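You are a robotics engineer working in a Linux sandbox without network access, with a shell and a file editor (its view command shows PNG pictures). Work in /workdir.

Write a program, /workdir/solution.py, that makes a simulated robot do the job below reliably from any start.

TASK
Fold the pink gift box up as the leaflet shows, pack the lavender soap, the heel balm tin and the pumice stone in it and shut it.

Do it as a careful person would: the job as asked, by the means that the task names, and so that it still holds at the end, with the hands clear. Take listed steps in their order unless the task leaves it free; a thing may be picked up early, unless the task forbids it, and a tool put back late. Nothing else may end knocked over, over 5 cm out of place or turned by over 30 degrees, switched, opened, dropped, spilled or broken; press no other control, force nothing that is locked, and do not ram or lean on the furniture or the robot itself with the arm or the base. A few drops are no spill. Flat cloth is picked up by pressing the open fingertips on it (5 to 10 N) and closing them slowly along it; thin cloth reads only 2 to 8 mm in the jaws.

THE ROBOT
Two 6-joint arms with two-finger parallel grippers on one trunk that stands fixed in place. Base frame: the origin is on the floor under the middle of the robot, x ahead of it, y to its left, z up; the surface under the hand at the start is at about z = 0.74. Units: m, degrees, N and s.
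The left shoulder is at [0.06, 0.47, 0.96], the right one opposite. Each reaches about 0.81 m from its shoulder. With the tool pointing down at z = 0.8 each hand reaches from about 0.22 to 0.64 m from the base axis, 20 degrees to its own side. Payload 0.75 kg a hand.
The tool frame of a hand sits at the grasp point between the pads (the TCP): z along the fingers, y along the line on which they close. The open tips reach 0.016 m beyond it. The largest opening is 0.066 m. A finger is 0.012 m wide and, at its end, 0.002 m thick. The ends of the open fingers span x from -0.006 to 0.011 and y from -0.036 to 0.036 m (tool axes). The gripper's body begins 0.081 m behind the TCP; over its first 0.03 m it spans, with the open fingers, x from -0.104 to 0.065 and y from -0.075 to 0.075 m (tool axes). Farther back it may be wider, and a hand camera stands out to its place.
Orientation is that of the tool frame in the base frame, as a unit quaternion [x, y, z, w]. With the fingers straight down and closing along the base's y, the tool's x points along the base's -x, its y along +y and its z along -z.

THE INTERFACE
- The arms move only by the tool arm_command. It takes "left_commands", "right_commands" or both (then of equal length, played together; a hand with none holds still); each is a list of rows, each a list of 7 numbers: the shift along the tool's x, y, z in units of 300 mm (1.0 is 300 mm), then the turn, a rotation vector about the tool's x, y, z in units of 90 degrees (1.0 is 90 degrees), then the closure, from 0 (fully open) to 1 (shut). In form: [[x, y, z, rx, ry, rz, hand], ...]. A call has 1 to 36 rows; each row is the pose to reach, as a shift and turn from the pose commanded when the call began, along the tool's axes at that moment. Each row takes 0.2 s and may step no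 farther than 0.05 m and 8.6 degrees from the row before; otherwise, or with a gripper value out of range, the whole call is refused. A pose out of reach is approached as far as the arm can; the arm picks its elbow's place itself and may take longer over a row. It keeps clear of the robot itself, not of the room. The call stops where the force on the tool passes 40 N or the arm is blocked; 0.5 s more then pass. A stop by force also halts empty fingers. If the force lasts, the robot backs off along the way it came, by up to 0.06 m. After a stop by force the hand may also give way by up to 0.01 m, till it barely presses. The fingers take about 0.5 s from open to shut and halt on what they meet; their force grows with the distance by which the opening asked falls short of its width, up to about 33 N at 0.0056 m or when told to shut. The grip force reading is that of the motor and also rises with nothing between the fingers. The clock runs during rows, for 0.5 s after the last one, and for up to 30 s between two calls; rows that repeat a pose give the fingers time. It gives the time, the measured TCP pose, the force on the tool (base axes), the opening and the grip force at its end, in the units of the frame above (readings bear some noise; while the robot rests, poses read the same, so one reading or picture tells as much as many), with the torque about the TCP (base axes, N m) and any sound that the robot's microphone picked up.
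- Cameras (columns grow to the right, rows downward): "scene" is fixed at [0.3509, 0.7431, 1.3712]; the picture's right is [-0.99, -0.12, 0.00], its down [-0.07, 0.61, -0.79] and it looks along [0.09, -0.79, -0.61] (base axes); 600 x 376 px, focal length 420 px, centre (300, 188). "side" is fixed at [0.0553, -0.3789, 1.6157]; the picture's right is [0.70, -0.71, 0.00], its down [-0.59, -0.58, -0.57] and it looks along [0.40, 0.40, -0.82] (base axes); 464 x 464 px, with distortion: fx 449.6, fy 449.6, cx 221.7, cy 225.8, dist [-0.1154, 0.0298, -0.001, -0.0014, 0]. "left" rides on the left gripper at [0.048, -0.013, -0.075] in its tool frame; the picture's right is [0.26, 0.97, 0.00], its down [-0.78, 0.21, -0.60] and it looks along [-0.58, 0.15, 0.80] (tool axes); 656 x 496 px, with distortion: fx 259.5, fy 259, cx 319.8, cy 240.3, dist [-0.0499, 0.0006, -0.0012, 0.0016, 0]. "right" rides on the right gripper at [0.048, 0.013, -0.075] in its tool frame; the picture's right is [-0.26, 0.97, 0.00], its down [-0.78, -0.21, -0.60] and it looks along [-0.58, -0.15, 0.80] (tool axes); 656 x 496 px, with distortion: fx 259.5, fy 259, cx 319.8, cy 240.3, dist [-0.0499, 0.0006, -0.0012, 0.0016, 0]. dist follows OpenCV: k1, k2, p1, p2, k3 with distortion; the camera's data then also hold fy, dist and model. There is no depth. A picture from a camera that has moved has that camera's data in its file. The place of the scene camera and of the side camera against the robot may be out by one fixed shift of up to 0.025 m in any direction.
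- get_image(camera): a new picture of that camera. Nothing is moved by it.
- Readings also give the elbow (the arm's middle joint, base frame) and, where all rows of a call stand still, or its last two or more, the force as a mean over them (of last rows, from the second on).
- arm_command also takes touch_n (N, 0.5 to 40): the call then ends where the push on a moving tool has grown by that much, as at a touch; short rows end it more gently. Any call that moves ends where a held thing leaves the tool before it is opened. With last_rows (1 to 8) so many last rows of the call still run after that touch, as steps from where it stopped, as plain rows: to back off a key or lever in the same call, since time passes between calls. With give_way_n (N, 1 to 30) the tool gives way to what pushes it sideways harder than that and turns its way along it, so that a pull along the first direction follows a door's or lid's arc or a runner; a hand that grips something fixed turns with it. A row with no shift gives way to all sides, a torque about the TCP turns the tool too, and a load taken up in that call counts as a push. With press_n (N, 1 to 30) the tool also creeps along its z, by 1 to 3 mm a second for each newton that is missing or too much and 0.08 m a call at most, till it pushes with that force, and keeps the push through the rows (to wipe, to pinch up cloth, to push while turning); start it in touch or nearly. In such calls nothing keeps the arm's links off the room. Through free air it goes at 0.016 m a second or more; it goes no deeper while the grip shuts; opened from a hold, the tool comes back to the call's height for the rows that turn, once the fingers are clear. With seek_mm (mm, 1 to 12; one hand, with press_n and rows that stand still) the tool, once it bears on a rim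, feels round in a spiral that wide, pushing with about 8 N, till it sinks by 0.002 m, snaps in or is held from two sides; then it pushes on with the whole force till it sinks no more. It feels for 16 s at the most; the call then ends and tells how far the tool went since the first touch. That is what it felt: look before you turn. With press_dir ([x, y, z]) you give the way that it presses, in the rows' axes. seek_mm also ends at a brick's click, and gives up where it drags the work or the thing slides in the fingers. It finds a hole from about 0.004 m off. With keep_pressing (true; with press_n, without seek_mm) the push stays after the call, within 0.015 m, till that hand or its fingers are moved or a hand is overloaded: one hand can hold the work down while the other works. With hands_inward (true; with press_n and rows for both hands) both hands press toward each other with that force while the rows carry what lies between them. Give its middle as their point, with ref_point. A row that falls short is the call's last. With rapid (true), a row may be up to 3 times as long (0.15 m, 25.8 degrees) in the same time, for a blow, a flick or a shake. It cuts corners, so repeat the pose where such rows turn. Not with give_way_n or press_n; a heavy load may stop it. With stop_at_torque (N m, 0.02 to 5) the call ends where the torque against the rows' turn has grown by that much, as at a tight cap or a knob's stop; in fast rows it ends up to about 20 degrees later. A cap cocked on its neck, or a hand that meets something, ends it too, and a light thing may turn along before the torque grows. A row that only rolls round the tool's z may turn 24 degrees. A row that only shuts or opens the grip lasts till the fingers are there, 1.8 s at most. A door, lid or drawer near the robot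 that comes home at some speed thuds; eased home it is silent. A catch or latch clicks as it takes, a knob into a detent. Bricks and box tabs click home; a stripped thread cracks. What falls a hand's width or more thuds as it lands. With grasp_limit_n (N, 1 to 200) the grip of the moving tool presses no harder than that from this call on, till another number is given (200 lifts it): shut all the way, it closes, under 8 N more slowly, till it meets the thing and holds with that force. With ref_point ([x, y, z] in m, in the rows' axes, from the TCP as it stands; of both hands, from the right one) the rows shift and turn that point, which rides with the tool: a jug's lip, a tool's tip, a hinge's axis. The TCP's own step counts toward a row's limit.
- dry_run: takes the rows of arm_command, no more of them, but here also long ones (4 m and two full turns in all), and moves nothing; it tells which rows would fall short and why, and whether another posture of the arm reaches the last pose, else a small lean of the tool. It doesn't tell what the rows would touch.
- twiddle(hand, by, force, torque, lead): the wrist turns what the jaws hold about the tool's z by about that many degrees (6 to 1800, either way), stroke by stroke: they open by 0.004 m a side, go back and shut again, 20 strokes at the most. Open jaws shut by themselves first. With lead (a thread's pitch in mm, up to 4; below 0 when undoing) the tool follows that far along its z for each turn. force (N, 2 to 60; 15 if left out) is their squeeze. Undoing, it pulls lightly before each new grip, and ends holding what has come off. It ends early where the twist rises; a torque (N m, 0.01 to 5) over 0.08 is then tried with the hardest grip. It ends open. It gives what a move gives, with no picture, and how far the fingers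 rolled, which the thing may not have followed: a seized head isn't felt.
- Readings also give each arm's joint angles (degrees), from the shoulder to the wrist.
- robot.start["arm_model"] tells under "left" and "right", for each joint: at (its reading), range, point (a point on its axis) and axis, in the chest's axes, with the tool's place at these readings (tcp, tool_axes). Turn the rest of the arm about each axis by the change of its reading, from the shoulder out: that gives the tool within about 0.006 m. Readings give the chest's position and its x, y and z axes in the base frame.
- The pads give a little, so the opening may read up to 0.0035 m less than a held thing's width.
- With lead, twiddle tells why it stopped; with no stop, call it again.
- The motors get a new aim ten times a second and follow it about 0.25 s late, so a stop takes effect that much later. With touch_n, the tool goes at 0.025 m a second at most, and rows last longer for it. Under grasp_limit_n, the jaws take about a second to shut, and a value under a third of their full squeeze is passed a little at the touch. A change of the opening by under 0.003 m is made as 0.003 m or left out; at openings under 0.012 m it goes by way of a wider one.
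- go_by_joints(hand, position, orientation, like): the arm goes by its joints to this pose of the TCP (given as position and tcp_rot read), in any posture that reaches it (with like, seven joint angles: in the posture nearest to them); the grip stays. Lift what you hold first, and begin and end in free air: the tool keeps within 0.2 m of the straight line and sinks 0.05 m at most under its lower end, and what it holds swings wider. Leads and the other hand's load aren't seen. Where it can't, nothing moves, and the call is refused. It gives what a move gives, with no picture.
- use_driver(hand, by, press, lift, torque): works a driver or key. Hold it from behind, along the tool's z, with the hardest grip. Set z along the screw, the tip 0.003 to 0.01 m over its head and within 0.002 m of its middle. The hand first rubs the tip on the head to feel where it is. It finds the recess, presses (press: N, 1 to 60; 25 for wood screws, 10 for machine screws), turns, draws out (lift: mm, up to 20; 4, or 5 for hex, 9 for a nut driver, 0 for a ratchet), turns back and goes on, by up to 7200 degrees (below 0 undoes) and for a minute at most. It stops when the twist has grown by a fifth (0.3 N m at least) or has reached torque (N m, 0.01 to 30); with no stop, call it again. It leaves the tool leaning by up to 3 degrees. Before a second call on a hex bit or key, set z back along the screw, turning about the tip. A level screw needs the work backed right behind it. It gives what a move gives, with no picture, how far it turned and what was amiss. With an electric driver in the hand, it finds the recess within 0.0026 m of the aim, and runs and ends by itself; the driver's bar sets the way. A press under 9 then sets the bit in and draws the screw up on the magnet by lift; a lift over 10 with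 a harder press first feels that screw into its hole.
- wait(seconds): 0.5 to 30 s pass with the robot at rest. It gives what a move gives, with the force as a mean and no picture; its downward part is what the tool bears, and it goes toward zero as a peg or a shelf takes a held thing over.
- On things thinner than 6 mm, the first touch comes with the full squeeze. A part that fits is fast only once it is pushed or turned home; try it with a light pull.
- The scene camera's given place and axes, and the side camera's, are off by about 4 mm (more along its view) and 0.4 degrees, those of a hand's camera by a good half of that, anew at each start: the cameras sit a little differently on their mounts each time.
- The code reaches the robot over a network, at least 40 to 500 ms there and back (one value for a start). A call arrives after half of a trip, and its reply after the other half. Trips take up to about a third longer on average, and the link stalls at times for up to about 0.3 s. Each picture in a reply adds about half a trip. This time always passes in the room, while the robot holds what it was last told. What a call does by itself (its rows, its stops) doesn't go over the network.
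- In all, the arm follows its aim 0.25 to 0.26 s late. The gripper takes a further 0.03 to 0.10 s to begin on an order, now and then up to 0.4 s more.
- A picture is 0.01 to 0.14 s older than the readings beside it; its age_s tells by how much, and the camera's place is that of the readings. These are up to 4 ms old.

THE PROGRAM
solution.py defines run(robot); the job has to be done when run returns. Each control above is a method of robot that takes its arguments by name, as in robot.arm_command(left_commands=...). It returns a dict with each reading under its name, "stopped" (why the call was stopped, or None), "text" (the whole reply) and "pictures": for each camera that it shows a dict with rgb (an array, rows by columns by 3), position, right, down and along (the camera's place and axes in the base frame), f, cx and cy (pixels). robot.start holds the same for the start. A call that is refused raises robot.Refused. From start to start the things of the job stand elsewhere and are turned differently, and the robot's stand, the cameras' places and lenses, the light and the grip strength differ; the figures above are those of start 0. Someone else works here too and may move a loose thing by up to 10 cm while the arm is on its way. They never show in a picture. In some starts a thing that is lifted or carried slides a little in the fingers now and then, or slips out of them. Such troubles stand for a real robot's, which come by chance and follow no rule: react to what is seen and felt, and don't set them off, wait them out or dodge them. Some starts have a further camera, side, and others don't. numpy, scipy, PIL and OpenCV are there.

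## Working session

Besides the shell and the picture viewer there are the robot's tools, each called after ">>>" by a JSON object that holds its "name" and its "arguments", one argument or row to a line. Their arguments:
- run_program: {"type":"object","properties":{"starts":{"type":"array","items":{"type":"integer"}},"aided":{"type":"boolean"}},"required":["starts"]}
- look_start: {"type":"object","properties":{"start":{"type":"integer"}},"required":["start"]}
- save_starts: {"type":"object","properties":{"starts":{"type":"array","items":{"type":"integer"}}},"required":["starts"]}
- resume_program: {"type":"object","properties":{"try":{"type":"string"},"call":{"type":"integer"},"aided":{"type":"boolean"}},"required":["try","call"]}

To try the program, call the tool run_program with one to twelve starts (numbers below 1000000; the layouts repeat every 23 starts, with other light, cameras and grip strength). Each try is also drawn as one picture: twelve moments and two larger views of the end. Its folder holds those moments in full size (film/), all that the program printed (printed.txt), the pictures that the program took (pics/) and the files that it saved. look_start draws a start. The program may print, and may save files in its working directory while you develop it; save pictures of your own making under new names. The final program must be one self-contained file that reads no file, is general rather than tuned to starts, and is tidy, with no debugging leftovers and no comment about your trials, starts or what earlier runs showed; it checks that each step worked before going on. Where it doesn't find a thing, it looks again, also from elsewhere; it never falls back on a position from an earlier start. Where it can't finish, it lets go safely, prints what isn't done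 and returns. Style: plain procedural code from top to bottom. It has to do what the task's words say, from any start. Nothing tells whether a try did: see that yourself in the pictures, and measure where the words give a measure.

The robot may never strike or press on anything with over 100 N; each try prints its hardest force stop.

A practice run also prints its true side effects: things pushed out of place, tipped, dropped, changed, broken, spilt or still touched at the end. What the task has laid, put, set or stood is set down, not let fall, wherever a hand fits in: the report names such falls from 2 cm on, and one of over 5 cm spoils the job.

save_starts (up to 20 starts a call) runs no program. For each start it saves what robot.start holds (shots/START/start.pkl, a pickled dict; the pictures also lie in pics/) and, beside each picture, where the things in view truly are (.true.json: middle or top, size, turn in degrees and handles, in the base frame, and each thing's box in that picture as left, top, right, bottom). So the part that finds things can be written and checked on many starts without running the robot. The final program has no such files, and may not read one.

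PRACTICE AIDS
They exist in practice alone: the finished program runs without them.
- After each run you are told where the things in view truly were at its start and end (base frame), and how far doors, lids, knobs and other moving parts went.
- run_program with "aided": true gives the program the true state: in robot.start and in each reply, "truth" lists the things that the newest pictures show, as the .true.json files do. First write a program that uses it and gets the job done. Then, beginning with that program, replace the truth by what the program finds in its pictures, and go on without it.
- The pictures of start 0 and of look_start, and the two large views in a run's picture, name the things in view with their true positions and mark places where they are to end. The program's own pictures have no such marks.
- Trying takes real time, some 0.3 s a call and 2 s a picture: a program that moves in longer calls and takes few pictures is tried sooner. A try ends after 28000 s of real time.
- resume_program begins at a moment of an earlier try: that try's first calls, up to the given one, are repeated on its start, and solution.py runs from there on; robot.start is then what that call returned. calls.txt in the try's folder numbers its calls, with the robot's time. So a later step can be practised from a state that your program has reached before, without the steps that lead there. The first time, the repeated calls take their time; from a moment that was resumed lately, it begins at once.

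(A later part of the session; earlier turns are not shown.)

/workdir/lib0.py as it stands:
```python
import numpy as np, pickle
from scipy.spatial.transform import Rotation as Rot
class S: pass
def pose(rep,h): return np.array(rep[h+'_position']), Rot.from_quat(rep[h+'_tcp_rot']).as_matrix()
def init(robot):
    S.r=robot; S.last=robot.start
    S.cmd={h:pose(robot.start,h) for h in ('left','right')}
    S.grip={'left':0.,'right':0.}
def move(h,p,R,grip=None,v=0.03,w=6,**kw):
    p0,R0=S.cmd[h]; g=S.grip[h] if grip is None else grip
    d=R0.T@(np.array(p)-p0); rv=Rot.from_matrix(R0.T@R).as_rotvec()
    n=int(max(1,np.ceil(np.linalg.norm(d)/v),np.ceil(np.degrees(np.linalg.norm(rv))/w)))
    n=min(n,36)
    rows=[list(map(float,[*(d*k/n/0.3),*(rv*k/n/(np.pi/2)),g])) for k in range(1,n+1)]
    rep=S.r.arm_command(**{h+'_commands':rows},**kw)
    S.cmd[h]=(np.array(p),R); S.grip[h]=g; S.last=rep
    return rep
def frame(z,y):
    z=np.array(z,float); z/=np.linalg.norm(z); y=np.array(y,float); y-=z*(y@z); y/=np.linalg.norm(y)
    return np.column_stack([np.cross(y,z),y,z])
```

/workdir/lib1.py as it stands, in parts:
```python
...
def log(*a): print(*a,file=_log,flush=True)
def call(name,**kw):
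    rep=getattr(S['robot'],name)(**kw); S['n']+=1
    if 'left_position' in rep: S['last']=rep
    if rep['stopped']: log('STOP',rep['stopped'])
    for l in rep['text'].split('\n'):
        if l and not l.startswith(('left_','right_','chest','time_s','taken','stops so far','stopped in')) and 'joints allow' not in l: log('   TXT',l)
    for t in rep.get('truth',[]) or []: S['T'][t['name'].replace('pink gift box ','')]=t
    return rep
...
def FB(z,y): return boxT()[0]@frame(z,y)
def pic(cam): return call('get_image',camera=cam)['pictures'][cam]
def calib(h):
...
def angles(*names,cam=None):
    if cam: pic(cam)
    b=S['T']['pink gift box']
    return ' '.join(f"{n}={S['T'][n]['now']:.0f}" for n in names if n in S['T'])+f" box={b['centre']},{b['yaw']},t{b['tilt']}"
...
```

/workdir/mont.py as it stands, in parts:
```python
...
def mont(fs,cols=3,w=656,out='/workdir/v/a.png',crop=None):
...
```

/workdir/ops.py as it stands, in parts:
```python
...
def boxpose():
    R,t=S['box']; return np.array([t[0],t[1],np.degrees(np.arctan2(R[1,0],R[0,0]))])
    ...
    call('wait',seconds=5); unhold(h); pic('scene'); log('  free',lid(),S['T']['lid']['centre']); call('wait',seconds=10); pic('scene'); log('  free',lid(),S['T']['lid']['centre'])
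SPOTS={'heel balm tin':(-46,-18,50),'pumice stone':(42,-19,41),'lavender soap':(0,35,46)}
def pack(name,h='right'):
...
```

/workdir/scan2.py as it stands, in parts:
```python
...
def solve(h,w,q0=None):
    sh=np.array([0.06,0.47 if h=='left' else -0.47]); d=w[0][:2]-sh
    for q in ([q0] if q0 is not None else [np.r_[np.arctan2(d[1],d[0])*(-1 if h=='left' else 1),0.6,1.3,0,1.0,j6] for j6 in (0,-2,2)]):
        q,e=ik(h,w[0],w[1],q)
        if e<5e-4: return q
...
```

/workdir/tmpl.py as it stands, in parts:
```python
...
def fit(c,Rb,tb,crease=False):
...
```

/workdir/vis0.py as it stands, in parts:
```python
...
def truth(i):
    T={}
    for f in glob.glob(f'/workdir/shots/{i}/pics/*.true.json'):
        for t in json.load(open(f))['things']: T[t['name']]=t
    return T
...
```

View /workdir/v/a.png

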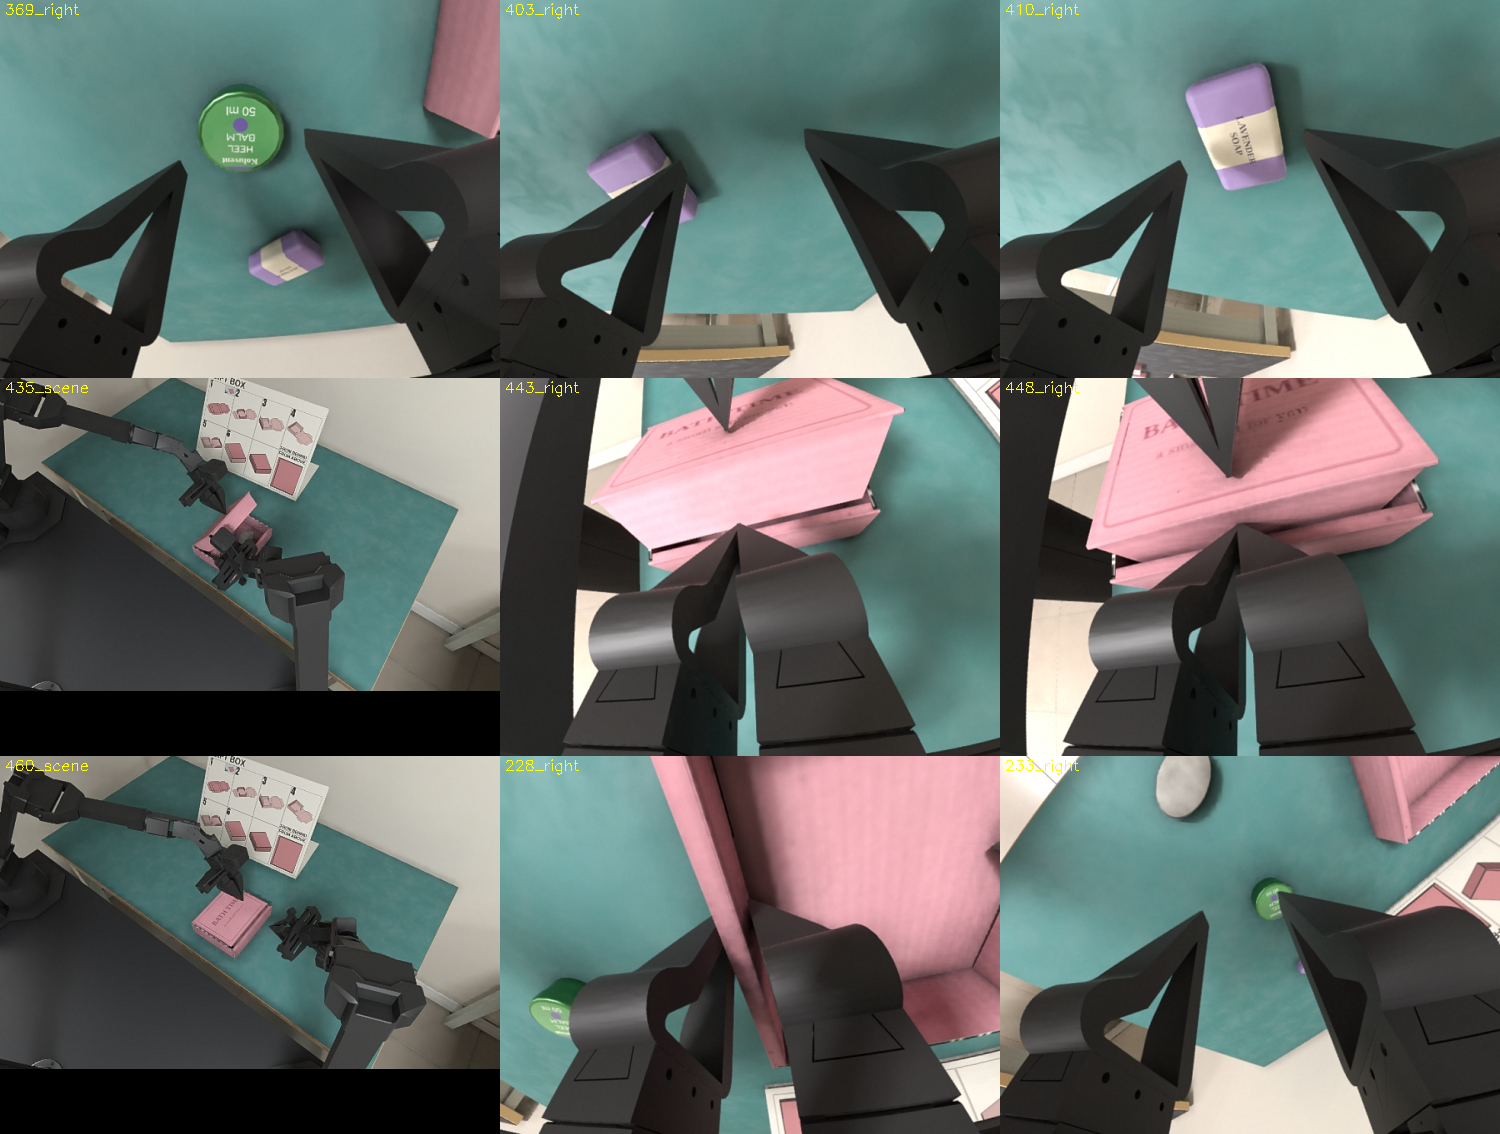

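```bash
mkdir -p /workdir/old && cd /workdir && mv ana*.py scan?.py lib0.py lib1.py [A-O].pkl D0.pkl cal.pkl old/ 2>/dev/null; cat > p1_base.py <<'E'
"""Folds the pink gift box as its leaflet shows, packs the three gifts in it and shuts it.

Lengths are in mm, forces in N and angles in degrees; only joint angles are in radians.
The box frame lies under the middle of the box's floor, with y toward the lid and z up.
"Near" is the side at -x, which faces the robot while the box is worked on.

Card springs back, so each crease is first started by pinning its flap and tipping the
rest of the box, and then bent past its final angle with a fingertip.
"""
import cv2
import numpy as np
from scipy.optimize import least_squares
from scipy.spatial.transform import Rotation

X, Y, Z = np.eye(3)
ZERO = np.zeros(3)
TABLE = 740.0
HANDS = ('left', 'right')
OPEN = 66.0
TIP = np.array([5.5, 0.0, 16.0])    # middle of the fingertips in the tool frame
JOINTS = [0, 1, 3, 4, 5, 6]         # the joints that move
FRICTION = np.radians([0.3, 0.8, 0.55, 0.3, 0.2, 0.3])    # a moving joint trails by this
SAG = np.radians([0.0, -1.1, -0.5, 0.0, -0.1, 0.0])
STIFFNESS = np.array([80, 190, 160, 25, 70, 10]) * 1000.0

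link = {}     # the robot, its latest readings and what it has heard
arms = {}     # for each hand: its model, calibration and present aim
box = {}      # pose (x, y, yaw) and hinge angles of the box, as last seen


class Trouble(Exception):
    """A step went wrong and may be tried again."""


class Stuck(Exception):
    """The job cannot be finished."""


# ---------------------------------------------------------------- geometry

def sin(degrees):
    return np.sin(np.radians(degrees))


def cos(degrees):
    return np.cos(np.radians(degrees))


def rotation(vector):
    return cv2.Rodrigues(np.asarray(vector, float))[0]


def rotation_vector(R):
    return Rotation.from_matrix(R).as_rotvec()


def turn(axis, degrees):
    return rotation(axis * np.radians(degrees))


def heading(degrees):
    return np.array([cos(degrees), sin(degrees), 0.0])


def frame(z, y):
    """Tool orientation with the fingers along z that close along y."""
    z = z / np.linalg.norm(z)
    y = y - z * (y @ z)
    y = y / np.linalg.norm(y)
    return np.column_stack([np.cross(y, z), y, z])


def lean(tilt, toward, camera):
    """Tool pointing down, its wrist leaning toward one heading and its camera facing another."""
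    return turn(heading(toward + 90), tilt) @ frame(-Z, heading(camera - 90))


def astride(u, tilt, sideways, sense):
    """Tool that closes along u, leaning outward along u by tilt and across it by sideways."""
    z = -sin(tilt) * u - cos(tilt) * Z
    y = sense * (cos(tilt) * u - sin(tilt) * Z)
    return frame(cos(sideways) * z - sin(sideways) * np.cross(Z, u), y)


def low_corner(R, y=0.0):
    """The lower corner of the fingertip at y, in the tool frame."""
    return np.array([5.5 - 4.5 * np.clip(R[2, 0] * 10, -1, 1), y, 16.0])


def raised(u, angle):
    """Direction and inner normal of a panel that lay along u and is folded up by angle."""
    return cos(angle) * u + sin(angle) * Z, cos(angle) * Z - sin(angle) * u


# ---------------------------------------------------------------- the blank

def both_halves(half):
    return half + [(-x, y) for x, y in reversed(half)]


def cut_panels():
    """name: (parent, point on the hinge, outward direction, outline), all as in the flat blank."""
    panels = {
        'floor': (None, (0, 0), Y, both_halves([(91.5, -76.5), (91.5, 76.5)])),
        'front wall': ('floor', (0, -76.5), -Y, both_halves([(91.5, -124.7), (91.5, -76.5)])),
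        'wall top': ('front wall', (0, -124.7), -Y, both_halves([(87, -131.4), (87, -124.7)])),
        'inner wall': ('wall top', (0, -131.4), -Y, both_halves(
            [(34, -177.5), (34, -180.5), (68, -180.5), (68, -177.5), (86.5, -177.5), (87, -131.4)])),
        'back wall': ('floor', (0, 76.5), Y, both_halves([(91.5, 76.5), (91.5, 124.5)])),
        'lid': ('back wall', (0, 124.5), Y, both_halves([(87, 124.5), (87, 267.4)])),
        'flap': ('lid', (0, 267.4), Y, both_halves([(81.3, 267.4), (71, 307.7)]))}
    for s, side in ((-1, 'near'), (1, 'far')):
        for name, parent, (x, y), u, outline in (
                ('side', 'floor', (91.5, 0), s * X,
                 [(91.5, -73.3), (139.6, -73.3), (139.6, 73.3), (91.5, 73.3)]),
                ('front ear', side + ' side', (117, -73.3), -Y,
                 [(95, -132.3), (127, -132.3), (138, -111.3), (139.5, -73.3), (95, -73.3)]),
                ('back ear', side + ' side', (117, 73.3), Y,
                 [(95, 73.3), (139.5, 73.3), (138, 108.7), (127, 127.7), (95, 127.7)]),
                ('wing', 'lid', (87, 0), s * X,
                 [(87, 129), (100, 135.7), (115, 150.7), (127, 175.7), (127, 245.7), (87, 260.7)])):
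            panels[f'{side} {name}'] = (parent, (s * x, y), u, [(s * a, b) for a, b in outline])
    return {name: (parent, np.array([*hinge, 1.5]), u, np.array([(*p, 1.5) for p in outline]))
            for name, (parent, hinge, u, outline) in panels.items()}


def sample_outlines():
    """Points along all outlines: their panel, place and direction, and which are clear of corners."""
    samples = []
    for k, (_, _, _, outline) in enumerate(PANELS.values()):
        for a, b in zip(outline, np.roll(outline, -1, axis=0)):
            length = np.linalg.norm(b - a)
            for s in np.arange(0, 1 - 1e-9, 1 / np.ceil(length / 6)):
                samples.append((k, a + s * (b - a), (b - a) / length, s > 0))
    return [np.array(column) for column in zip(*samples)]


PANELS = cut_panels()
HINGES = list(PANELS)[1:]
SAMPLE_PANEL, SAMPLE_PLACE, SAMPLE_ALONG, SAMPLE_USABLE = sample_outlines()


def panel_poses(angles):
    """Where each panel is in the box frame, for these hinge angles."""
    poses = {'floor': (np.eye(3), ZERO)}
    for name in HINGES:
        parent, hinge, u, _ = PANELS[name]
        R, t = poses[parent]
        fold = turn(np.array([u[1], -u[0], 0.0]), angles.get(name, 0.0))
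        poses[name] = (R @ fold, R @ (hinge - fold @ hinge) + t)
    return poses


def box_frame():
    x, y, yaw = box['pose']
    return turn(Z, yaw), np.array([x, y, TABLE])


def in_box(point):
    R, t = box_frame()
    return R.T @ (point - t)


# ---------------------------------------------------------------- the arms

def call(name, **arguments):
    try:
        reply = getattr(link['robot'], name)(**arguments)
    except link['robot'].Refused as refusal:
        raise Trouble(f'the robot refused: {refusal}')
    if 'left_position' in reply:
        link['readings'] = reply
    link['clicks'] += sum(line.count('click') for line in reply['text'].split('\n') if 'heard' in line)
    return reply


def connect(robot):
    link.update(robot=robot, readings=robot.start, clicks=0, scene=(np.eye(3), ZERO))
    chest = np.array(robot.start['chest position'])
    for hand in HANDS:
        model = robot.start['arm_model'][hand]
        axis = np.array(model['axis'])[JOINTS]
        arms[hand] = dict(
            at=np.radians(model['at'])[JOINTS], limits=np.radians(model['range'])[JOINTS],
            point=(np.array(model['point'])[JOINTS] + chest) * 1000,
            axis=axis / np.linalg.norm(axis, axis=1)[:, None],
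            tcp=(np.array(model['tcp']) + chest) * 1000,
            tool=Rotation.from_matrix(np.array(model['tool_axes']).T).as_matrix(),
            offset=np.zeros(6), mount=ZERO, grip=OPEN, push=ZERO, unsure=True)
        arms[hand]['aim'] = joints(hand)


def forward(hand, q):
    """Place, orientation and Jacobian of the tool at these joint angles."""
    arm, R, t, points, axes = arms[hand], np.eye(3), ZERO, [], []
    for point, axis, change in zip(arm['point'], arm['axis'], q - arm['at']):
        points.append(R @ point + t)
        axes.append(R @ axis)
        step = rotation(axis * change)
        R, t = R @ step, t + R @ (point - step @ point)
    p, axes = R @ arm['tcp'] + t, np.array(axes)
    return p, R @ arm['tool'], np.vstack([np.cross(axes, p - np.array(points)).T, axes.T])


def inverse(hand, p, R, q):
    """Joint angles near q for this pose, and whether they reach it."""
    for _ in range(60):
        p1, R1, J = forward(hand, q)
        error = np.r_[p - p1, 200 * rotation_vector(R @ R1.T)]
        if np.linalg.norm(error) < 0.02:
            break
        J[3:] *= 200
        step = np.linalg.solve(J.T @ J + 10 * np.eye(6), J.T @ error)
        q = np.clip(q + step * min(1, 0.3 / np.abs(step).max()), *arms[hand]['limits'].T)
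    return q, np.linalg.norm(error) < 0.5


def shoulder(hand):
    return arms[hand]['point'][1]


def posture(hand, p, R):
    """Joint angles for this pose with the wrist bent downward, or None."""
    dx, dy, _ = p - shoulder(hand)
    swivel = np.arctan2(dy, dx) * np.sign(arms[hand]['axis'][0][2])
    for roll in (0, -2, 2):
        q, reached = inverse(hand, p, R, np.array([swivel, 0.6, 1.3, 0, 1.0, roll]))
        if reached and q[4] > 0:
            return q
    return None


def read_pose(hand):
    readings = link['readings']
    return (np.array(readings[hand + '_position']) * 1000,
            Rotation.from_quat(readings[hand + '_tcp_rot']).as_matrix())


def joints(hand):
    """Joint angles as the motors read them."""
    coarse = np.radians(link['readings'][hand + '_joint angles'])[JOINTS]
    return inverse(hand, *read_pose(hand), coarse)[0]


def tool(hand):
    """Where the tool truly is."""
    return forward(hand, joints(hand) + arms[hand]['offset'])[:2]


def aimed(hand):
    return forward(hand, arms[hand]['aim'])[:2]


def opening(hand):
    return link['readings'][hand + '_gripper_width'] * 1000


def fingertip(hand, tip=TIP):
    """Where this point of the tool is in the box frame."""
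    p, R = tool(hand)
    return in_box(p + R @ tip)


def waypoint(p=None, R=None, by=ZERO, grip=None, push=None, step=25, rows=1):
    """A pose, opening and push (base frame) to go to; what is left out stays as it was."""
    return dict(p=p, R=R, by=by, grip=grip, push=push, step=step, rows=rows)


def at(point, R, tip=TIP, push=None, **more):
    """A waypoint that puts the tool's point tip at a point of the box frame."""
    Rb, tb = box_frame()
    return waypoint(Rb @ (point - R @ tip) + tb, Rb @ R, push=None if push is None else Rb @ push, **more)


def interpolate(hand, way):
    """One pose, opening and push for each row of a way."""
    p0, R0 = aimed(hand)
    grip0, push0, path = arms[hand]['grip'], arms[hand]['push'], []
    for w in way:
        p, R, grip, push = (old if w[key] is None else w[key]
                            for key, old in (('p', p0), ('R', R0), ('grip', grip0), ('push', push0)))
        p, twist = p + w['by'], rotation_vector(R0.T @ R)
        count = int(np.ceil(max(w['rows'], np.linalg.norm(push - push0) / 7, np.linalg.norm(p - p0) / w['step'],
                                np.degrees(np.linalg.norm(twist)) / 7)))
        for s in np.arange(1, count + 1) / count:
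            path.append((p0 + s * (p - p0), R0 @ rotation(s * twist),
                         grip0 + s * (grip - grip0), push0 + s * (push - push0)))
        p0, R0, grip0, push0 = p, R, grip, push
    return path


def compensate(hand, path):
    """The commands that take the soft joints along a path, against sag, friction and the push."""
    arm = arms[hand]
    q, lag, plan = arm['aim'], arm['lag'], []
    for p, R, grip, push in path:
        q1, reached = inverse(hand, p, R, q)
        if not reached:
            raise Trouble(f'the {hand} hand cannot reach {np.round(p)}')
        lag = lag + (FRICTION * np.sign(q1 - q) - lag) * (1 - np.exp(-np.abs(q1 - q) / np.radians(0.4)))
        q = q1
        strain = forward(hand, q)[2][:3].T @ push / STIFFNESS
        command = forward(hand, q - arm['offset'] + SAG + lag + strain)[:2]
        plan.append(dict(aim=q, lag=lag, grip=grip, push=push, command=command))
    return plan


def as_row(hand, planned):
    (p0, R0), (p, R) = arms[hand]['command'], planned['command']
    closure = np.clip(1 - planned['grip'] / OPEN, 0, 1)
    return np.r_[R0.T @ (p - p0) / 300, rotation_vector(R0.T @ R) / (np.pi / 2), closure].tolist()


def move(ways, slips=0):
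    """Plays ways for one or both hands. Card may slide out of the fingers so many times."""
    if slips:
        ways = {**{hand: [waypoint()] for hand in HANDS}, **ways}
    paths = {hand: interpolate(hand, way) for hand, way in ways.items()}
    count = max(map(len, paths.values()))
    plans = {hand: compensate(hand, path + path[-1:] * (count - len(path))) for hand, path in paths.items()}
    first = 0
    while first < count:
        parts = {hand: plan[first:first + 36] for hand, plan in plans.items()}
        stop = call('arm_command', **{hand + '_commands': [as_row(hand, row) for row in part]
                                      for hand, part in parts.items()})['stopped']
        words = (stop or '').replace(':', ' ').split()
        done = min(int(words[words.index('row') + 1]) if 'row' in words else 36, count - first)
        for hand, part in parts.items():
            arms[hand].update(part[done - 1])
        first += done
        if not stop:
            continue
        for hand in HANDS:
            arms[hand].update(command=forward(hand, joints(hand) + SAG)[:2], unsure=True)
        if slips and 'left the tool' in stop:
            first, slips = first - 1, slips - 1
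            continue
        for hand in HANDS:
            relax(hand)
        raise Trouble(stop)


def go(hand, *way, slips=0):
    move({hand: way}, slips)


def relax(hand):
    """Aims at where the hand is."""
    arms[hand].update(aim=joints(hand) + arms[hand]['offset'], lag=np.zeros(6), push=ZERO)


def settle(hand, within=1.0, times=3):
    """Nudges a free hand until it is where it is aimed."""
    arm, most = arms[hand], 2 * FRICTION + 0.005
    for _ in range(times):
        if np.linalg.norm(tool(hand)[0] - aimed(hand)[0]) < within:
            break
        arm['lag'] = np.clip(arm['lag'] + arm['aim'] - joints(hand) - arm['offset'], -most, most)
        go(hand, waypoint())


def swing(**targets):
    """Takes hands through free air to waypoints, joint by joint, so that no wrist winds up."""
    ways = {}
    for hand, target in targets.items():
        q0, q1 = arms[hand]['aim'], posture(hand, target['p'], target['R'])
        if q1 is None:
            raise Trouble(f'the {hand} hand cannot reach {np.round(target["p"])}')
        poses = [forward(hand, q)[:2] for q in np.linspace(q0, q1, 9)]
        count = sum(max(np.linalg.norm(p1 - p0) / 30, np.degrees(np.linalg.norm(rotation_vector(R0.T @ R1))) / 6.2)
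                    for (p0, R0), (p1, R1) in zip(poses, poses[1:]))
        ways[hand] = [waypoint(*forward(hand, q)[:2], grip=target['grip'], push=ZERO, step=40)
                      for q in np.linspace(q0, q1, int(count) + 2)[1:]]
    move(ways)


def jump(hand, target):
    """Goes to a waypoint with an absolute command, after which the commanded pose is known exactly."""
    arm = arms[hand]
    q = posture(hand, target['p'], target['R']) - arm['offset'] + SAG
    p, R, _ = forward(hand, q)
    call('go_by_joints', hand=hand, position=(p / 1000).tolist(),
         orientation=Rotation.from_matrix(R).as_quat().tolist(), like=np.insert(np.degrees(q), 2, 0).tolist())
    relax(hand)
    arm.update(command=(p, R), lag=q - SAG - joints(hand), unsure=False)


def lookout(hand, shift=ZERO):
    """The pose, clear of the other hand's work, from which a hand watches the box."""
    s = 1 if hand == 'left' else -1
    return waypoint(np.array([385, 20 + s * 240, TABLE + 240]) + shift, lean(12, s * 90, 180), grip=OPEN)


def park(*hands):
    swing(**{hand: lookout(hand) for hand in hands})
    for hand in hands:
        if arms[hand]['unsure']:
            jump(hand, lookout(hand))


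def lift(*hands, by=100):
    move({hand: [waypoint(push=ZERO), waypoint(by=by * Z, step=20)] for hand in hands})


def back_off():
    """Lets go of the card and draws both hands back and up."""
    ways = {}
    for hand in HANDS:
        relax(hand)
        p, R = aimed(hand)
        pinching = arms[hand]['grip'] < 1 < opening(hand)
        ways[hand] = [waypoint(grip=opening(hand) + 16 if pinching else None, rows=4)]
        if p[2] < TABLE + 170:
            back = -40 * R[:, 2]
            ways[hand] += [waypoint(by=back, step=8), waypoint(by=max(TABLE + 150 - (p + back)[2], 0) * Z, step=15)]
    for hand in sorted(HANDS, key=lambda h: -aimed(h)[0][2]):
        try:
            go(hand, *ways[hand], slips=1)
        except Trouble as trouble:
            print(f'Backing off: {trouble}')


E
cat > p2_vision.py <<'E'
# ---------------------------------------------------------------- pictures

def picture(camera):
    """A new picture without distortion: its camera's true pose and what its colours show."""
    shot = call('get_image', camera=camera)['pictures'][camera]
    f, centre = shot['f'], np.array([shot['cx'], shot['cy']])
    K = np.array([[f, 0, centre[0]], [0, shot.get('fy', f), centre[1]], [0, 0, 1]])
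    rgb = cv2.undistort(np.ascontiguousarray(shot['rgb']), K, np.array(shot.get('dist', [0.0] * 5)), None,
                        np.array([[f, 0, centre[0]], [0, f, centre[1]], [0, 0, 1]]))
    R = Rotation.from_matrix(np.column_stack([shot['right'], shot['down'], shot['along']])).as_matrix()
    t = np.array(shot['position']) * 1000
    if camera in HANDS:
        (p0, R0), (p1, R1) = read_pose(camera), tool(camera)
        R, t = R1 @ R0.T @ R, p1 + R1 @ (R0.T @ (t - p0) + arms[camera]['mount'])
    else:
        R, t = link['scene'][0] @ R, link['scene'][0] @ t + link['scene'][1]
    return dict(camera=camera, R=R, t=t, f=f, centre=centre, **colours(rgb))


def colours(rgb):
    """Sorts the pixels by colour, with the table as the reference for the camera's colour cast."""
    r, g, b = cv2.split(cv2.GaussianBlur(rgb.astype(np.float32), (0, 0), 0.7) + 8)
    redness, yellowness = np.log(r / g), np.log(g / b)
    table = (redness < -0.18) & (g > 60)
    light = 120.0
    if table.mean() > 0.02:
        redness -= np.clip(np.median(redness[table]) + 0.39, -0.1, 0.15)
        yellowness -= np.clip(np.median(yellowness[table]) - 0.03, -0.1, 0.17)
        light = np.median(g[table])
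    pink = (redness > 0.13) & (redness > yellowness * 2 + 0.15) & (yellowness > -0.2 - redness / 8) & (r > 70)
    green = (redness < -0.15) & (yellowness > 0.25)
    teal = (redness < -0.17) & ~green
    purple = (yellowness < -0.18) & ~pink & (b > 70)
    return dict(pink=pink, teal=teal, green=green, purple=purple, glare=(r > 250) & ~teal, dark=g < 0.55 * light,
                contrast=g * (np.exp(redness) - 1), evidence=pink.astype(np.float32) - teal)


def project(pic, points):
    q = (points - pic['t']) @ pic['R']
    return pic['f'] * q[..., :2] / np.maximum(q[..., 2:], 10) + pic['centre']


def pick_pixels(layer, uv):
    return cv2.remap(layer.astype(np.float32), uv.astype(np.float32), None, cv2.INTER_LINEAR)


def from_above(pic, layer, cell, height):
    """A layer of a picture laid out on a level plane: rows along x from 0, columns along y from -600."""
    x, y = np.mgrid[0:900:cell, -600:650:cell]
    points = np.dstack([x, y, np.full(x.shape, height)])
    return pick_pixels(layer, project(pic, points)) * ((points - pic['t']) @ pic['R'][:, 2] > 10)


# ---------------------------------------------------------------- seeing the box
# A shape is the box's x, y, z, roll, pitch and yaw, followed by the angles of HINGES.

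def present_shape():
    x, y, yaw = box['pose']
    return np.array([x, y, TABLE, 0, 0, yaw] + [box['angles'][name] for name in HINGES], float)


def shape_frame(shape):
    return rotation(np.radians([shape[3], shape[4], 0])) @ turn(Z, shape[5]), shape[:3]


def outline(shape):
    """The outline samples of a shape in the base frame, and their panels' orientations."""
    Rb, tb = shape_frame(shape)
    poses = panel_poses(dict(zip(HINGES, shape[6:]))).values()
    R = np.array([Rb @ R for R, _ in poses])[SAMPLE_PANEL]
    t = np.array([Rb @ t + tb for _, t in poses])[SAMPLE_PANEL]
    return np.einsum('nij,nj->ni', R, SAMPLE_PLACE) + t, R


def silhouette(size, uv):
    mask = np.zeros(size, np.uint8)
    for k in range(len(PANELS)):
        cv2.fillPoly(mask, [np.int32(np.round(uv[SAMPLE_PANEL == k] * 8))], 1, shift=3)
    return mask


def match_edges(pic, points, R, width):
    """Pairs the samples on the silhouette with the pink-to-teal edges within width pixels of them."""
    uv = project(pic, points)
    along = project(pic, points + np.einsum('nij,nj->ni', R, SAMPLE_ALONG)) - uv
    normal = along[:, ::-1] * [1, -1] / (np.linalg.norm(along, axis=1)[:, None] + 1e-9)
    across = uv[:, None] + np.array([-3.0, 3.0])[:, None] * normal[:, None]
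    inside = pick_pixels(silhouette(pic['pink'].shape, uv), across)
    sense = np.round(inside[:, 0] - inside[:, 1])
    normal = normal * sense[:, None]
    seen = (uv > 4).all(1) & (uv < np.array(pic['pink'].shape[::-1]) - 5).all(1)
    index = np.flatnonzero(SAMPLE_USABLE & (sense != 0) & seen & ((points - pic['t']) @ pic['R'][:, 2] > 40))
    if not len(index):
        return index, uv[index], normal[index], 0, 0
    uv, normal = uv[index], normal[index]
    half_thickness = np.abs(((project(pic, points[index] + R[index, :, 2]) - uv) * normal).sum(1))
    steps = np.arange(-width - 3, width + 3.1, 0.5)
    line = uv[:, None] + (steps + half_thickness[:, None])[..., None] * normal[:, None]
    contrast, card, table = (pick_pixels(layer, line) for layer in
                             (pic['contrast'], pic['pink'] | pic['glare'], pic['teal']))
    drop = contrast[:, 3:-7] - contrast[:, 7:-3]
    merit = drop * (card[:, :-10] > 0.5) * (table[:, 10:] > 0.5) * np.exp(-(steps[5:-5] / width) ** 2 / 2)
    best = np.clip(merit.argmax(1), 1, merit.shape[1] - 2)
    before, peak, after = (drop[np.arange(len(best)), best + k] for k in (-1, 0, 1))
    off = steps[5:-5][best] + np.clip(0.25 * (before - after) / np.minimum(before - 2 * peak + after, -1e-3), -0.5, 0.5)
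    found = merit.max(1) > 8
    fits = found & (np.abs(off) < 2)
    clear = ((card + table)[:, [len(steps) // 2 - 6, len(steps) // 2 + 6]] > 0.5).all(1)
    return index[found], (uv + off[:, None] * normal)[found], normal[found], fits.sum(), (fits | clear).sum()


def refine(pics, shape, spread, widths=(10, 6, 4, 3, 3), play=0.7):
    """Fits a shape to the edges in pictures. Each number may move by about its spread, and each
    picture by play pixels. Also gives how many edge samples fit, and their share of those in view."""
    free = np.flatnonzero(spread)
    prior, shape = shape, shape.copy()
    firmness = np.r_[1 / spread[free], np.full(2 * len(pics), 1 / play)]
    for width in widths:
        points, R = outline(shape)
        nudged = [outline(shape + 0.01 * np.eye(len(shape))[k])[0] for k in free]
        A, b, fitting, visible = [], [], 0, 0
        for n, pic in enumerate(pics):
            index, target, normal, fits, clear = match_edges(pic, points, R, width)
            uv = project(pic, points[index])
            shifts = np.zeros((len(index), 2 * len(pics)))
            shifts[:, 2 * n:2 * n + 2] = normal
            slopes = [((project(pic, other[index]) - uv) * normal).sum(1) * 100 for other in nudged]
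            A.append(np.column_stack(slopes + [shifts]))
            b.append(((target - uv) * normal).sum(1))
            fitting, visible = fitting + fits, visible + clear
        A, b = np.vstack(A), np.concatenate(b)
        pull = np.r_[(prior - shape)[free], np.zeros(2 * len(pics))] * firmness ** 2
        step = np.zeros(len(firmness))
        for scale in (width, width / 2, width / 4):
            weight = 0.5 / (1 + ((A @ step - b) / scale) ** 2)
            step = np.linalg.solve(A.T @ (A * weight[:, None]) + np.diag(firmness ** 2), A.T @ (b * weight) + pull)
        shape[free] += step[:len(free)]
    return shape, fitting, fitting / max(visible, 1)


def search(pics, shape, reach, turns):
    """Slides and turns a shape over the table to where it covers most pink and least table."""
    cell, half = 4, 90
    maps = [from_above(pic, pic['evidence'], cell, TABLE) for pic in pics]
    x, y = np.mgrid[0:900:cell, -600:650:cell]
    too_far = np.hypot(x - shape[0], y - shape[1]) > reach
    best, most = shape, -np.inf
    for change in turns:
        trial = shape.copy()
        trial[5] = (shape[5] + change + 180) % 360 - 180
        points, total = outline(trial)[0], 0
        for pic, evidence in zip(pics, maps):
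            rays = points - pic['t']
            shadow = pic['t'] + rays * ((TABLE - pic['t'][2]) / np.minimum(rays[:, 2], -20))[:, None]
            stencil = silhouette((2 * half + 1,) * 2, (shadow - shape[:3])[:, 1::-1] / cell + half)
            total = total + cv2.filter2D(evidence, -1, np.float32(stencil), borderType=cv2.BORDER_CONSTANT)
        total[too_far] = -np.inf
        k = total.argmax()
        if total.flat[k] > most:
            trial[:2] = x.flat[k], y.flat[k]
            best, most = trial, total.flat[k]
    return best


def scan(pics, shape, hinge):
    """Swings one hinge to where the shape covers most pink and least table."""
    k, best, most = 6 + HINGES.index(hinge), shape, -np.inf
    for angle in np.r_[shape[k], np.arange(-40 if 'ear' in hinge else 0, 116, 4.0)]:
        trial = shape.copy()
        trial[k] = angle
        points = outline(trial)[0]
        total = sum(pic['evidence'][silhouette(pic['pink'].shape, project(pic, points)) > 0].sum() for pic in pics)
        total -= 5 * abs(angle - shape[k])
        if total > most:
            best, most = trial, total
    return best


def look(*hands, bent=()):
    """Measures the box anew with the scene camera and these hands; bent names the hinges worked on."""
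    pics = [picture(camera) for camera in ('scene', *hands)]
    last = present_shape()
    rigid = np.r_[8, 8, 0, 0, 0, 4, np.zeros(len(HINGES))]
    supple = rigid + np.r_[np.zeros(6), [10 if name in bent else 1.5 * (abs(box['angles'][name]) > 4) for name in HINGES]]
    fits = []
    for reach in (0, 200):
        shape = search(pics, last, reach, np.arange(-45, 46, 5)) if reach else last
        shape = refine(pics, shape, rigid, (12, 8, 5))[0]
        for hinge in bent:
            shape = scan(pics, shape, hinge)
        fits.append(refine(pics, shape, supple))
        if fits[-1][1] > 40 and fits[-1][2] > 0.85:
            break
    shape, count, share = max(fits, key=lambda fit: fit[1])
    if count < 40 or share < 0.65:
        raise Trouble('the box is not seen clearly')
    box.update(pose=shape[[0, 1, 5]], angles=dict(zip(HINGES, shape[6:])))


def look_before_touching(hand):
    before = box['pose']
    look(hand)
    if np.abs(box['pose'] - before).max() > 12:
        raise Trouble('the box has been moved')


def survey(bent=()):
    """Measures the box from the lookouts, and from other places if it isn't seen well there."""
    park(*HANDS)
    for shift in (None, np.array([-50, 0, 40]), np.array([60, 40, -20])):
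        try:
            if shift is not None:
                swing(left=lookout('left', shift), right=lookout('right', shift * [1, -1, 1]))
            return look(*HANDS, bent=bent if shift is None else (*bent, *HINGES))
        except Trouble as trouble:
            print(f'Looking again: {trouble}')
    raise Stuck('the box cannot be made out')


# ---------------------------------------------------------------- calibration

def see_flat(pic, tilt):
    """The pose that the flat blank seems to have in one picture, or None."""
    shape = search([pic], present_shape(), 130, np.arange(-12, 13, 3))
    spread = np.r_[30, 30, 25, tilt, tilt, 5, np.zeros(len(HINGES))]
    shape, count, share = refine([pic], shape, spread, (20, 14, 8, 5, 3, 3, 3), play=0.01)
    return shape_frame(shape) if count > 50 and share > 0.85 else None


def solve_calibration(views):
    """Fits the blank's pose and each arm's joint offsets and camera mount to the tool poses seen."""
    start = np.r_[box['pose'], np.zeros(18)]
    spread = np.r_[30, 30, 5, np.tile(np.r_[np.radians([0.8, 0.8, 0.8, 2.5, 2, 2.5]), 2, 2, 2], 2)]

    def misfit(v):
        errors = [(v - start) / spread]
        for hand, q, p_seen, R_seen in views:
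            own = v[3:12] if hand == 'left' else v[12:]
            p, R, _ = forward(hand, q + own[:6])
            Rb = turn(Z, v[2])
            errors += [p + R @ own[6:] - Rb @ p_seen - [v[0], v[1], TABLE], 200 * rotation_vector(R @ (Rb @ R_seen).T)]
        return np.concatenate(errors)

    result = least_squares(misfit, start, x_scale=spread)
    box['pose'] = result.x[:3]
    for hand, own in zip(HANDS, (result.x[3:12], result.x[12:])):
        arm = arms[hand]
        arm.update(aim=arm['aim'] + own[:6] - arm['offset'], offset=own[:6], mount=own[6:])
    return np.abs(result.fun[len(start):]).max()


def calibrate():
    """Finds the flat blank and uses it as a target to calibrate both arms and the scene camera."""
    box.update(pose=np.array([400.0, 0.0, 0.0]), angles=dict.fromkeys(HINGES, 0.0))
    park(*HANDS)
    pics = [picture(camera) for camera in ('scene', *HANDS)]
    box['pose'] = search(pics, present_shape(), 400, np.arange(-180, 180, 5))[[0, 1, 5]]
    views = []
    for hand, s in (('left', 1), ('right', -1)):
        over = np.array([min(box['pose'][0], 440), np.clip(box['pose'][1], -60, 60), TABLE])
        for target in (waypoint(over + [-20, s * 70, 150], lean(20, s * 124, 180 - s * 31)),
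                       waypoint(over + [-30, s * 40, 100], lean(22, s * 104, s * 90)),
                       waypoint(over + [-10, s * 110, 110], lean(15, s * 110, -s * 110)),
                       waypoint(over + [-50, s * 80, 120], lean(23, s * 135, 180)), lookout(hand)):
            swing(**{hand: target})
            seen = see_flat(picture(hand), 4)
            if seen:
                (Rb, tb), (p, R) = seen, tool(hand)
                views.append((hand, joints(hand), Rb.T @ (p + R @ arms[hand]['mount'] - tb), Rb.T @ R))
                worst = solve_calibration(views)
        if sum(view[0] == hand for view in views) < 3:
            raise Trouble(f'the {hand} camera sees too little of the blank')
    if worst > 5:
        raise Trouble('the views of the blank disagree')
    link['scene'] = (np.eye(3), ZERO)
    seen = see_flat(picture('scene'), 0.5)
    if not seen:
        raise Trouble('the scene camera sees too little of the blank')
    Rb, tb = box_frame()
    link['scene'] = (Rb @ seen[0].T, tb - Rb @ seen[0].T @ seen[1])


# ---------------------------------------------------------------- seeing the gifts

def find_gifts(pic):
    """name: (x, y, heading of the long side) of each gift that lies in full view in a picture."""
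    cell = 2
    other = ~(pic['teal'] | pic['pink'] | pic['dark']) | pic['green'] | pic['purple']
    other, green, purple, ground = (from_above(pic, layer, cell, TABLE + 13) > 0.5 for layer in
                                    (other, pic['green'], pic['purple'], pic['teal'] | pic['pink']))
    disc = cv2.getStructuringElement(cv2.MORPH_ELLIPSE, (5, 5))
    blobs = cv2.morphologyEx(cv2.morphologyEx(np.uint8(other), cv2.MORPH_OPEN, disc), cv2.MORPH_CLOSE, disc)
    gifts = {}
    for contour in cv2.findContours(blobs, cv2.RETR_EXTERNAL, cv2.CHAIN_APPROX_NONE)[0]:
        if not 1100 < cv2.contourArea(contour) * cell ** 2 < 7000:
            continue
        blob = cv2.fillConvexPoly(np.zeros_like(blobs), cv2.convexHull(contour), 1)
        ring = cv2.dilate(blob, disc, iterations=3) > cv2.dilate(blob, disc)
        places = np.argwhere(blob) * cell + [0, -600]
        variance, axes = np.linalg.eigh(np.cov(places.T))
        name = ('heel balm tin' if green[blob > 0].mean() > 0.3 else
                'lavender soap' if purple[blob > 0].mean() > 0.2 else 'pumice stone')
        clear = ground[ring].mean()
        if variance[0] > 50 and clear > gifts.get(name, (0.55,))[0]:
            gifts[name] = (clear, np.r_[places.mean(0), np.degrees(np.arctan2(axes[1, 1], axes[0, 1]))])
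    return {name: pose for name, (_, pose) in gifts.items()}


E
cat > tv.py <<'E'
"vision test on the saved starts"
exec(open('p1_base.py').read()); exec(open('p2_vision.py').read())
import pickle,sys,time,vis0
np.set_printoptions(linewidth=200,suppress=True,precision=1)
class F:
    Refused=KeyError
    def __init__(s,i): s.start=pickle.load(open(f'shots/{i}/start.pkl','rb'))
    def get_image(s,camera): return dict(text='',pictures=s.start['pictures'])
for i in range(int(sys.argv[1]),int(sys.argv[2])):
    connect(F(i)); T=vis0.truth(i); Rb,tb=vis0.boxpose(T); tp=np.r_[tb[:2]*1000,np.degrees(np.arctan2(Rb[1,0],Rb[0,0]))]
    box.update(pose=np.array([400.0,0,0]),angles=dict.fromkeys(HINGES,0.0)); t=time.time()
    pics=[picture(c) for c in ('scene',*HANDS)]; box['pose']=search(pics,present_shape(),400,np.arange(-180,180,5))[[0,1,5]]; m=f'{i} {box["pose"]-tp} {time.time()-t:.1f}s'
    for pic,tilt in zip(pics,(0.5,4)):
        shape=search([pic],present_shape(),130,np.arange(-12,13,3)); shape,count,share=refine([pic],shape,np.r_[30,30,25,tilt,tilt,5,np.zeros(14)],(20,14,8,5,3,3,3),play=0.01)
        m+=f' | {shape[:6]-[tp[0],tp[1],740,0,0,tp[2]]} {count} {share:.2f}'
    for pic in (pics[0],pics[2]):
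        g=find_gifts(pic); m+=' |'+' '.join(f"{n[0]}{np.linalg.norm(g[n][:2]-np.array(T[n]['centre'][:2])*1000):.0f}" for n in sorted(g) if n in T)
    print(m)
E
python3 tv.py 0 30
```

```text
0 [-11.   21.   -3.4] 1.0s | [-9.9 19.1 -5.6  0.1 -0.2 -0. ] 206 0.97 | [ 8.5  6.8 -1.2  1.4 -1.6  0.8] 160 0.98 |h34 l30 p34 |h27 p14
1 [8.  4.  0.8] 0.9s | [11.6  4.8 -2.6  0.1  0.1 -0.1] 199 0.99 | [-6.1 11.8  7.3  1.8  1.  -3.1] 154 0.93 |h8 p10 |h18 l26 p14
2 [10.   3.  -0.6] 0.9s | [11.6  2.5 -1.3  0.1  0.1 -0.1] 185 0.99 | [15.5 -0.1 -2.2  0.2 -2.5  2.9] 152 0.99 |h9 p11 |l15 p11
3 [-11.  -2.   3.] 0.9s | [-15.9  -2.6  -3.8   0.1   0.2   0.4] 143 0.99 | [-6.  -0.2  6.8  0.3  2.3  0.6] 74 0.85 |h16 l17 p14 |h14 p11
4 [ 1.  16.  -1.3] 0.9s | [ 0.1 19.3  5.8  0.5 -0.1  0.1] 197 0.99 | [  4.2 -15.8   3.7  -1.7  -2.4  -0.9] 148 0.90 |h20 p19 |h18 l22 p15
5 [-17.    5.    1.1] 0.9s | [-18.9  10.4  -4.    0.2   0.1  -0.1] 166 0.99 | [-10.9 -14.3   1.1  -2.5   1.   -1.4] 130 0.94 |h32 l28 p23 |h24 l30 p34
6 [-2.  -5.  -0.7] 0.9s | [ 13.  -15.5   5.2  -0.1  -0.1  -0.4] 207 1.00 | [-6.3 -3.5  0.8 -0.9  0.8 -0.3] 182 0.96 |h20 l22 p19 |h6 l12
7 [-22.    4.    2.4] 0.9s | [-1.  14.8 -6.4 -0.1  0.   0.1] 208 0.99 | [-22.6   4.2  -2.7  -1.5   3.4   3.2] 193 0.98 |h14 p14 |l11 p15
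8 [-12.   0.   1.] 0.9s | [-11.   -7.7   3.1  -0.3  -0.   -0.2] 156 1.00 | [-2.5 12.9 -0.4  2.3  0.9 -2.2] 111 0.80 |h17 l26 p15 |p7
9 [-9.  -8.   1.4] 0.9s | [-9.1 -5.2  1.1  0.2  0.  -0.3] 138 0.99 | [-5.3 -7.6  3.4 -1.7 -0.   2.2] 143 0.91 |h12 l11 p11 |h32 l38 p27
10 [-17.    5.    1.9] 0.9s | [-17.9   5.4  -1.6   0.3  -0.1  -0. ] 134 0.99 | [ -5.5 -19.4   8.7  -3.2   0.    1.1] 133 0.83 |h25 l21 p25 |h14 l15 p16
11 [6.  4.  0.8] 0.9s | [ 9.4 10.3  9.  -0.5 -0.1  0. ] 184 1.00 | [-10.7  10.4   1.9   0.7   2.1   3. ] 120 0.97 |l18 p14 |h11 p2
12 [19.  1.  1.] 0.9s | [24.4  7.4 -1.  -0.  -0.3 -0.2] 226 1.00 | [-8.9 -9.2  1.1 -2.6  1.7  0.3] 151 0.88 |h24 l24 p24 |h11 l11 p10
13 [-19.    9.   -1.7] 0.8s | [-19.2   7.9   0.2  -0.1   0.2  -0.2] 223 1.00 | [-11.4   9.6  -6.3   0.5   2.1   0.3] 179 1.00 |h23 l22 p23 |h6 l7 p11
14 [10.  22.  -3.4] 0.9s | [ 4.7 19.1 12.4  0.4  0.  -0.6] 101 0.98 | [ 5.9 13.2 -0.   2.2 -1.6 -2.1] 159 0.99 |h28 l28 p31 |h8 p9
15 [ 4.  20.   0.6] 0.9s | [ 5.1 20.6 -6.4  0.2  0.1  0.4] 209 1.00 | [-3.   2.8  0.4  1.3 -0.1 -1.5] 168 0.90 |h32 l31 |h1 p1
16 [-17.    4.   -0.4] 0.9s | [-19.3   3.2  -1.2   0.1  -0.2  -0.4] 196 1.00 | [ 3.3 13.3 -2.3  1.4  0.1  1.4] 161 1.00 |h23 l22 p22 |h16 p14
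17 [-3.  19.   1.8] 0.9s | [-10.   18.8   7.9  -0.1  -0.3   0.2] 226 0.97 | [-2.5 23.7 -4.4  2.4  1.   2.3] 168 0.98 |h11 l5 p9 |h20 l23 p15
18 [-5.  -8.   2.6] 0.9s | [ -6.1 -17.9  -1.4  -0.    0.2   0.2] 226 1.00 | [-19.3   8.3  -6.1  -0.7   5.    1.6] 179 0.90 |h15 l15 p16 |h11 l9 p11
19 [ 6.  8. -1.] 0.9s | [10.6 15.4  1.4 -0.  -0.1  0.1] 219 1.00 | [-3.7 -8.1  3.  -0.6 -0.  -2.4] 188 0.91 |h19 l20 p20 |l3 p9
20 [  5.  -19.   -1.2] 0.9s | [  7.1 -18.6  -6.2  -0.2   0.3   0.3] 174 0.99 | [13.9 -9.5  1.1 -0.6 -3.3 -0.3] 160 0.91 |h18 l20 p19 |h22 l25
21 [-10.  16.   2.] 0.9s | [-7.6 16.7  5.3  0.2  0.4 -0.7] 139 0.99 | [-20.5  -7.9   7.7  -3.2   2.4  -0.9] 84 0.90 |h20 l20 p20 |l37 p10
22 [-4.  10.  -0.8] 0.9s | [ 3.8 15.6 -0.2  0.1  0.   0.1] 226 1.00 | [-11.1   1.8   2.5  -0.2   1.7  -0.4] 158 0.92 |h20 l15 p20 |h16 l21 p6
23 [9.  1.  1.6] 0.9s | [ 6.   2.4  5.6  0.   0.1 -0.1] 215 1.00 | [ 8.7  3.9  1.1  1.3 -1.8  0.6] 161 0.91 |h7 l12 p7 |h13 l20 p5
24 [20. 16.  1.] 0.9s | [15.2 11.2 11.5  0.2 -0.  -0. ] 184 0.99 | [-5.3 12.3 -1.3  1.5  1.5 -3. ] 132 0.99 |l26 |h25 l29 p21
25 [ 6.  11.   4.4] 0.9s | [-3.4 16.8  4.3 -0.   0.1  0.4] 107 1.00 | [15.7 -0.6 -5.7  0.7 -2.8  2.4] 138 0.87 |h16 p16 |l13 p13
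26 [13.  2. -2.] 0.9s | [18.2  3.7 -2.1  0.   0.1 -0.1] 144 0.98 | [-3.3  3.   0.9  0.3  0.8  1. ] 93 0.89 |h17 l18 p18 |h6 p6
27 [ 1.  -8.  -1.3] 0.9s | [-0.7 -5.6 -1.4 -0.   0.   0.2] 210 1.00 | [  5.1 -13.2   0.2  -1.4  -2.4  -0.8] 146 0.98 |h2 l2 p2 |h13 l6 p12
28 [  7.  -11.    1.1] 0.9s | [ 7.3 -7.8  1.  -0.1 -0.1  0.1] 167 1.00 | [-10.3 -13.7   1.8  -2.4   1.   -0.2] 125 0.94 |h10 l12 p10 |h18 l34
29 [-10.   -9.   -0.7] 0.9s | [ -7.9 -18.1  -5.   -0.1   0.2  -0.1] 226 1.00 | [-10.1  -6.3   1.5  -1.1   1.2  -0.2] 183 0.97 |h15 l15 p13 |h9 l17
```

```bash
cd /workdir && cat > draw.py <<'E'
import cv2,numpy as np
def draw(g,pic,shape,scale=1):
    im=np.zeros(pic['pink'].shape+(3,),np.uint8)+110
    im[pic['dark']]=(30,30,30); im[pic['teal']]=(120,120,40); im[pic['pink']]=(180,160,240); im[pic['green']]=(0,200,0); im[pic['purple']]=(200,60,140); im[pic['glare']&~pic['pink']]=(255,255,255)
    pts,R=g['outline'](shape); uv=g['project'](pic,pts); idx,tg,n,f,c=g['match_edges'](pic,pts,R,3)
    im=cv2.resize(im,None,fx=scale,fy=scale,interpolation=cv2.INTER_NEAREST)
    for k in range(15): cv2.polylines(im,[np.int32((uv[g['SAMPLE_PANEL']==k]+0.5)*scale*8)],True,(0,0,200),1,cv2.LINE_AA,3)
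    for p,q in zip(uv[idx],tg): cv2.circle(im,tuple(np.int32((q+0.5)*scale)),2,(0,255,255) if np.linalg.norm(p-q)<2 else (255,0,0),-1)
    cv2.putText(im,f"{pic['camera']} {f}/{c}",(5,20),0,0.6,(255,255,255),2)
    return im
E
cat > t2.py <<'E'
import sys; sys.argv=['',0,0]
exec(open('tv.py').read()); from draw import draw; from mont import mont
ims=[]
for i in (8,10,0,25):
    connect(F(i)); box.update(pose=np.array([400.0,0,0]),angles=dict.fromkeys(HINGES,0.0))
    pics=[picture(c) for c in ('scene',*HANDS)]; box['pose']=search(pics,present_shape(),400,np.arange(-180,180,5))[[0,1,5]]
    pic=pics[1]; shape=search([pic],present_shape(),130,np.arange(-12,13,3)); shape,count,share=refine([pic],shape,np.r_[30,30,25,4,4,5,np.zeros(14)],(20,14,8,5,3,3,3),play=0.01)
    ims.append(draw(globals(),pic,shape,2))
mont(ims,2,800)
E
python3 t2.py
```

```text
(no output)
```

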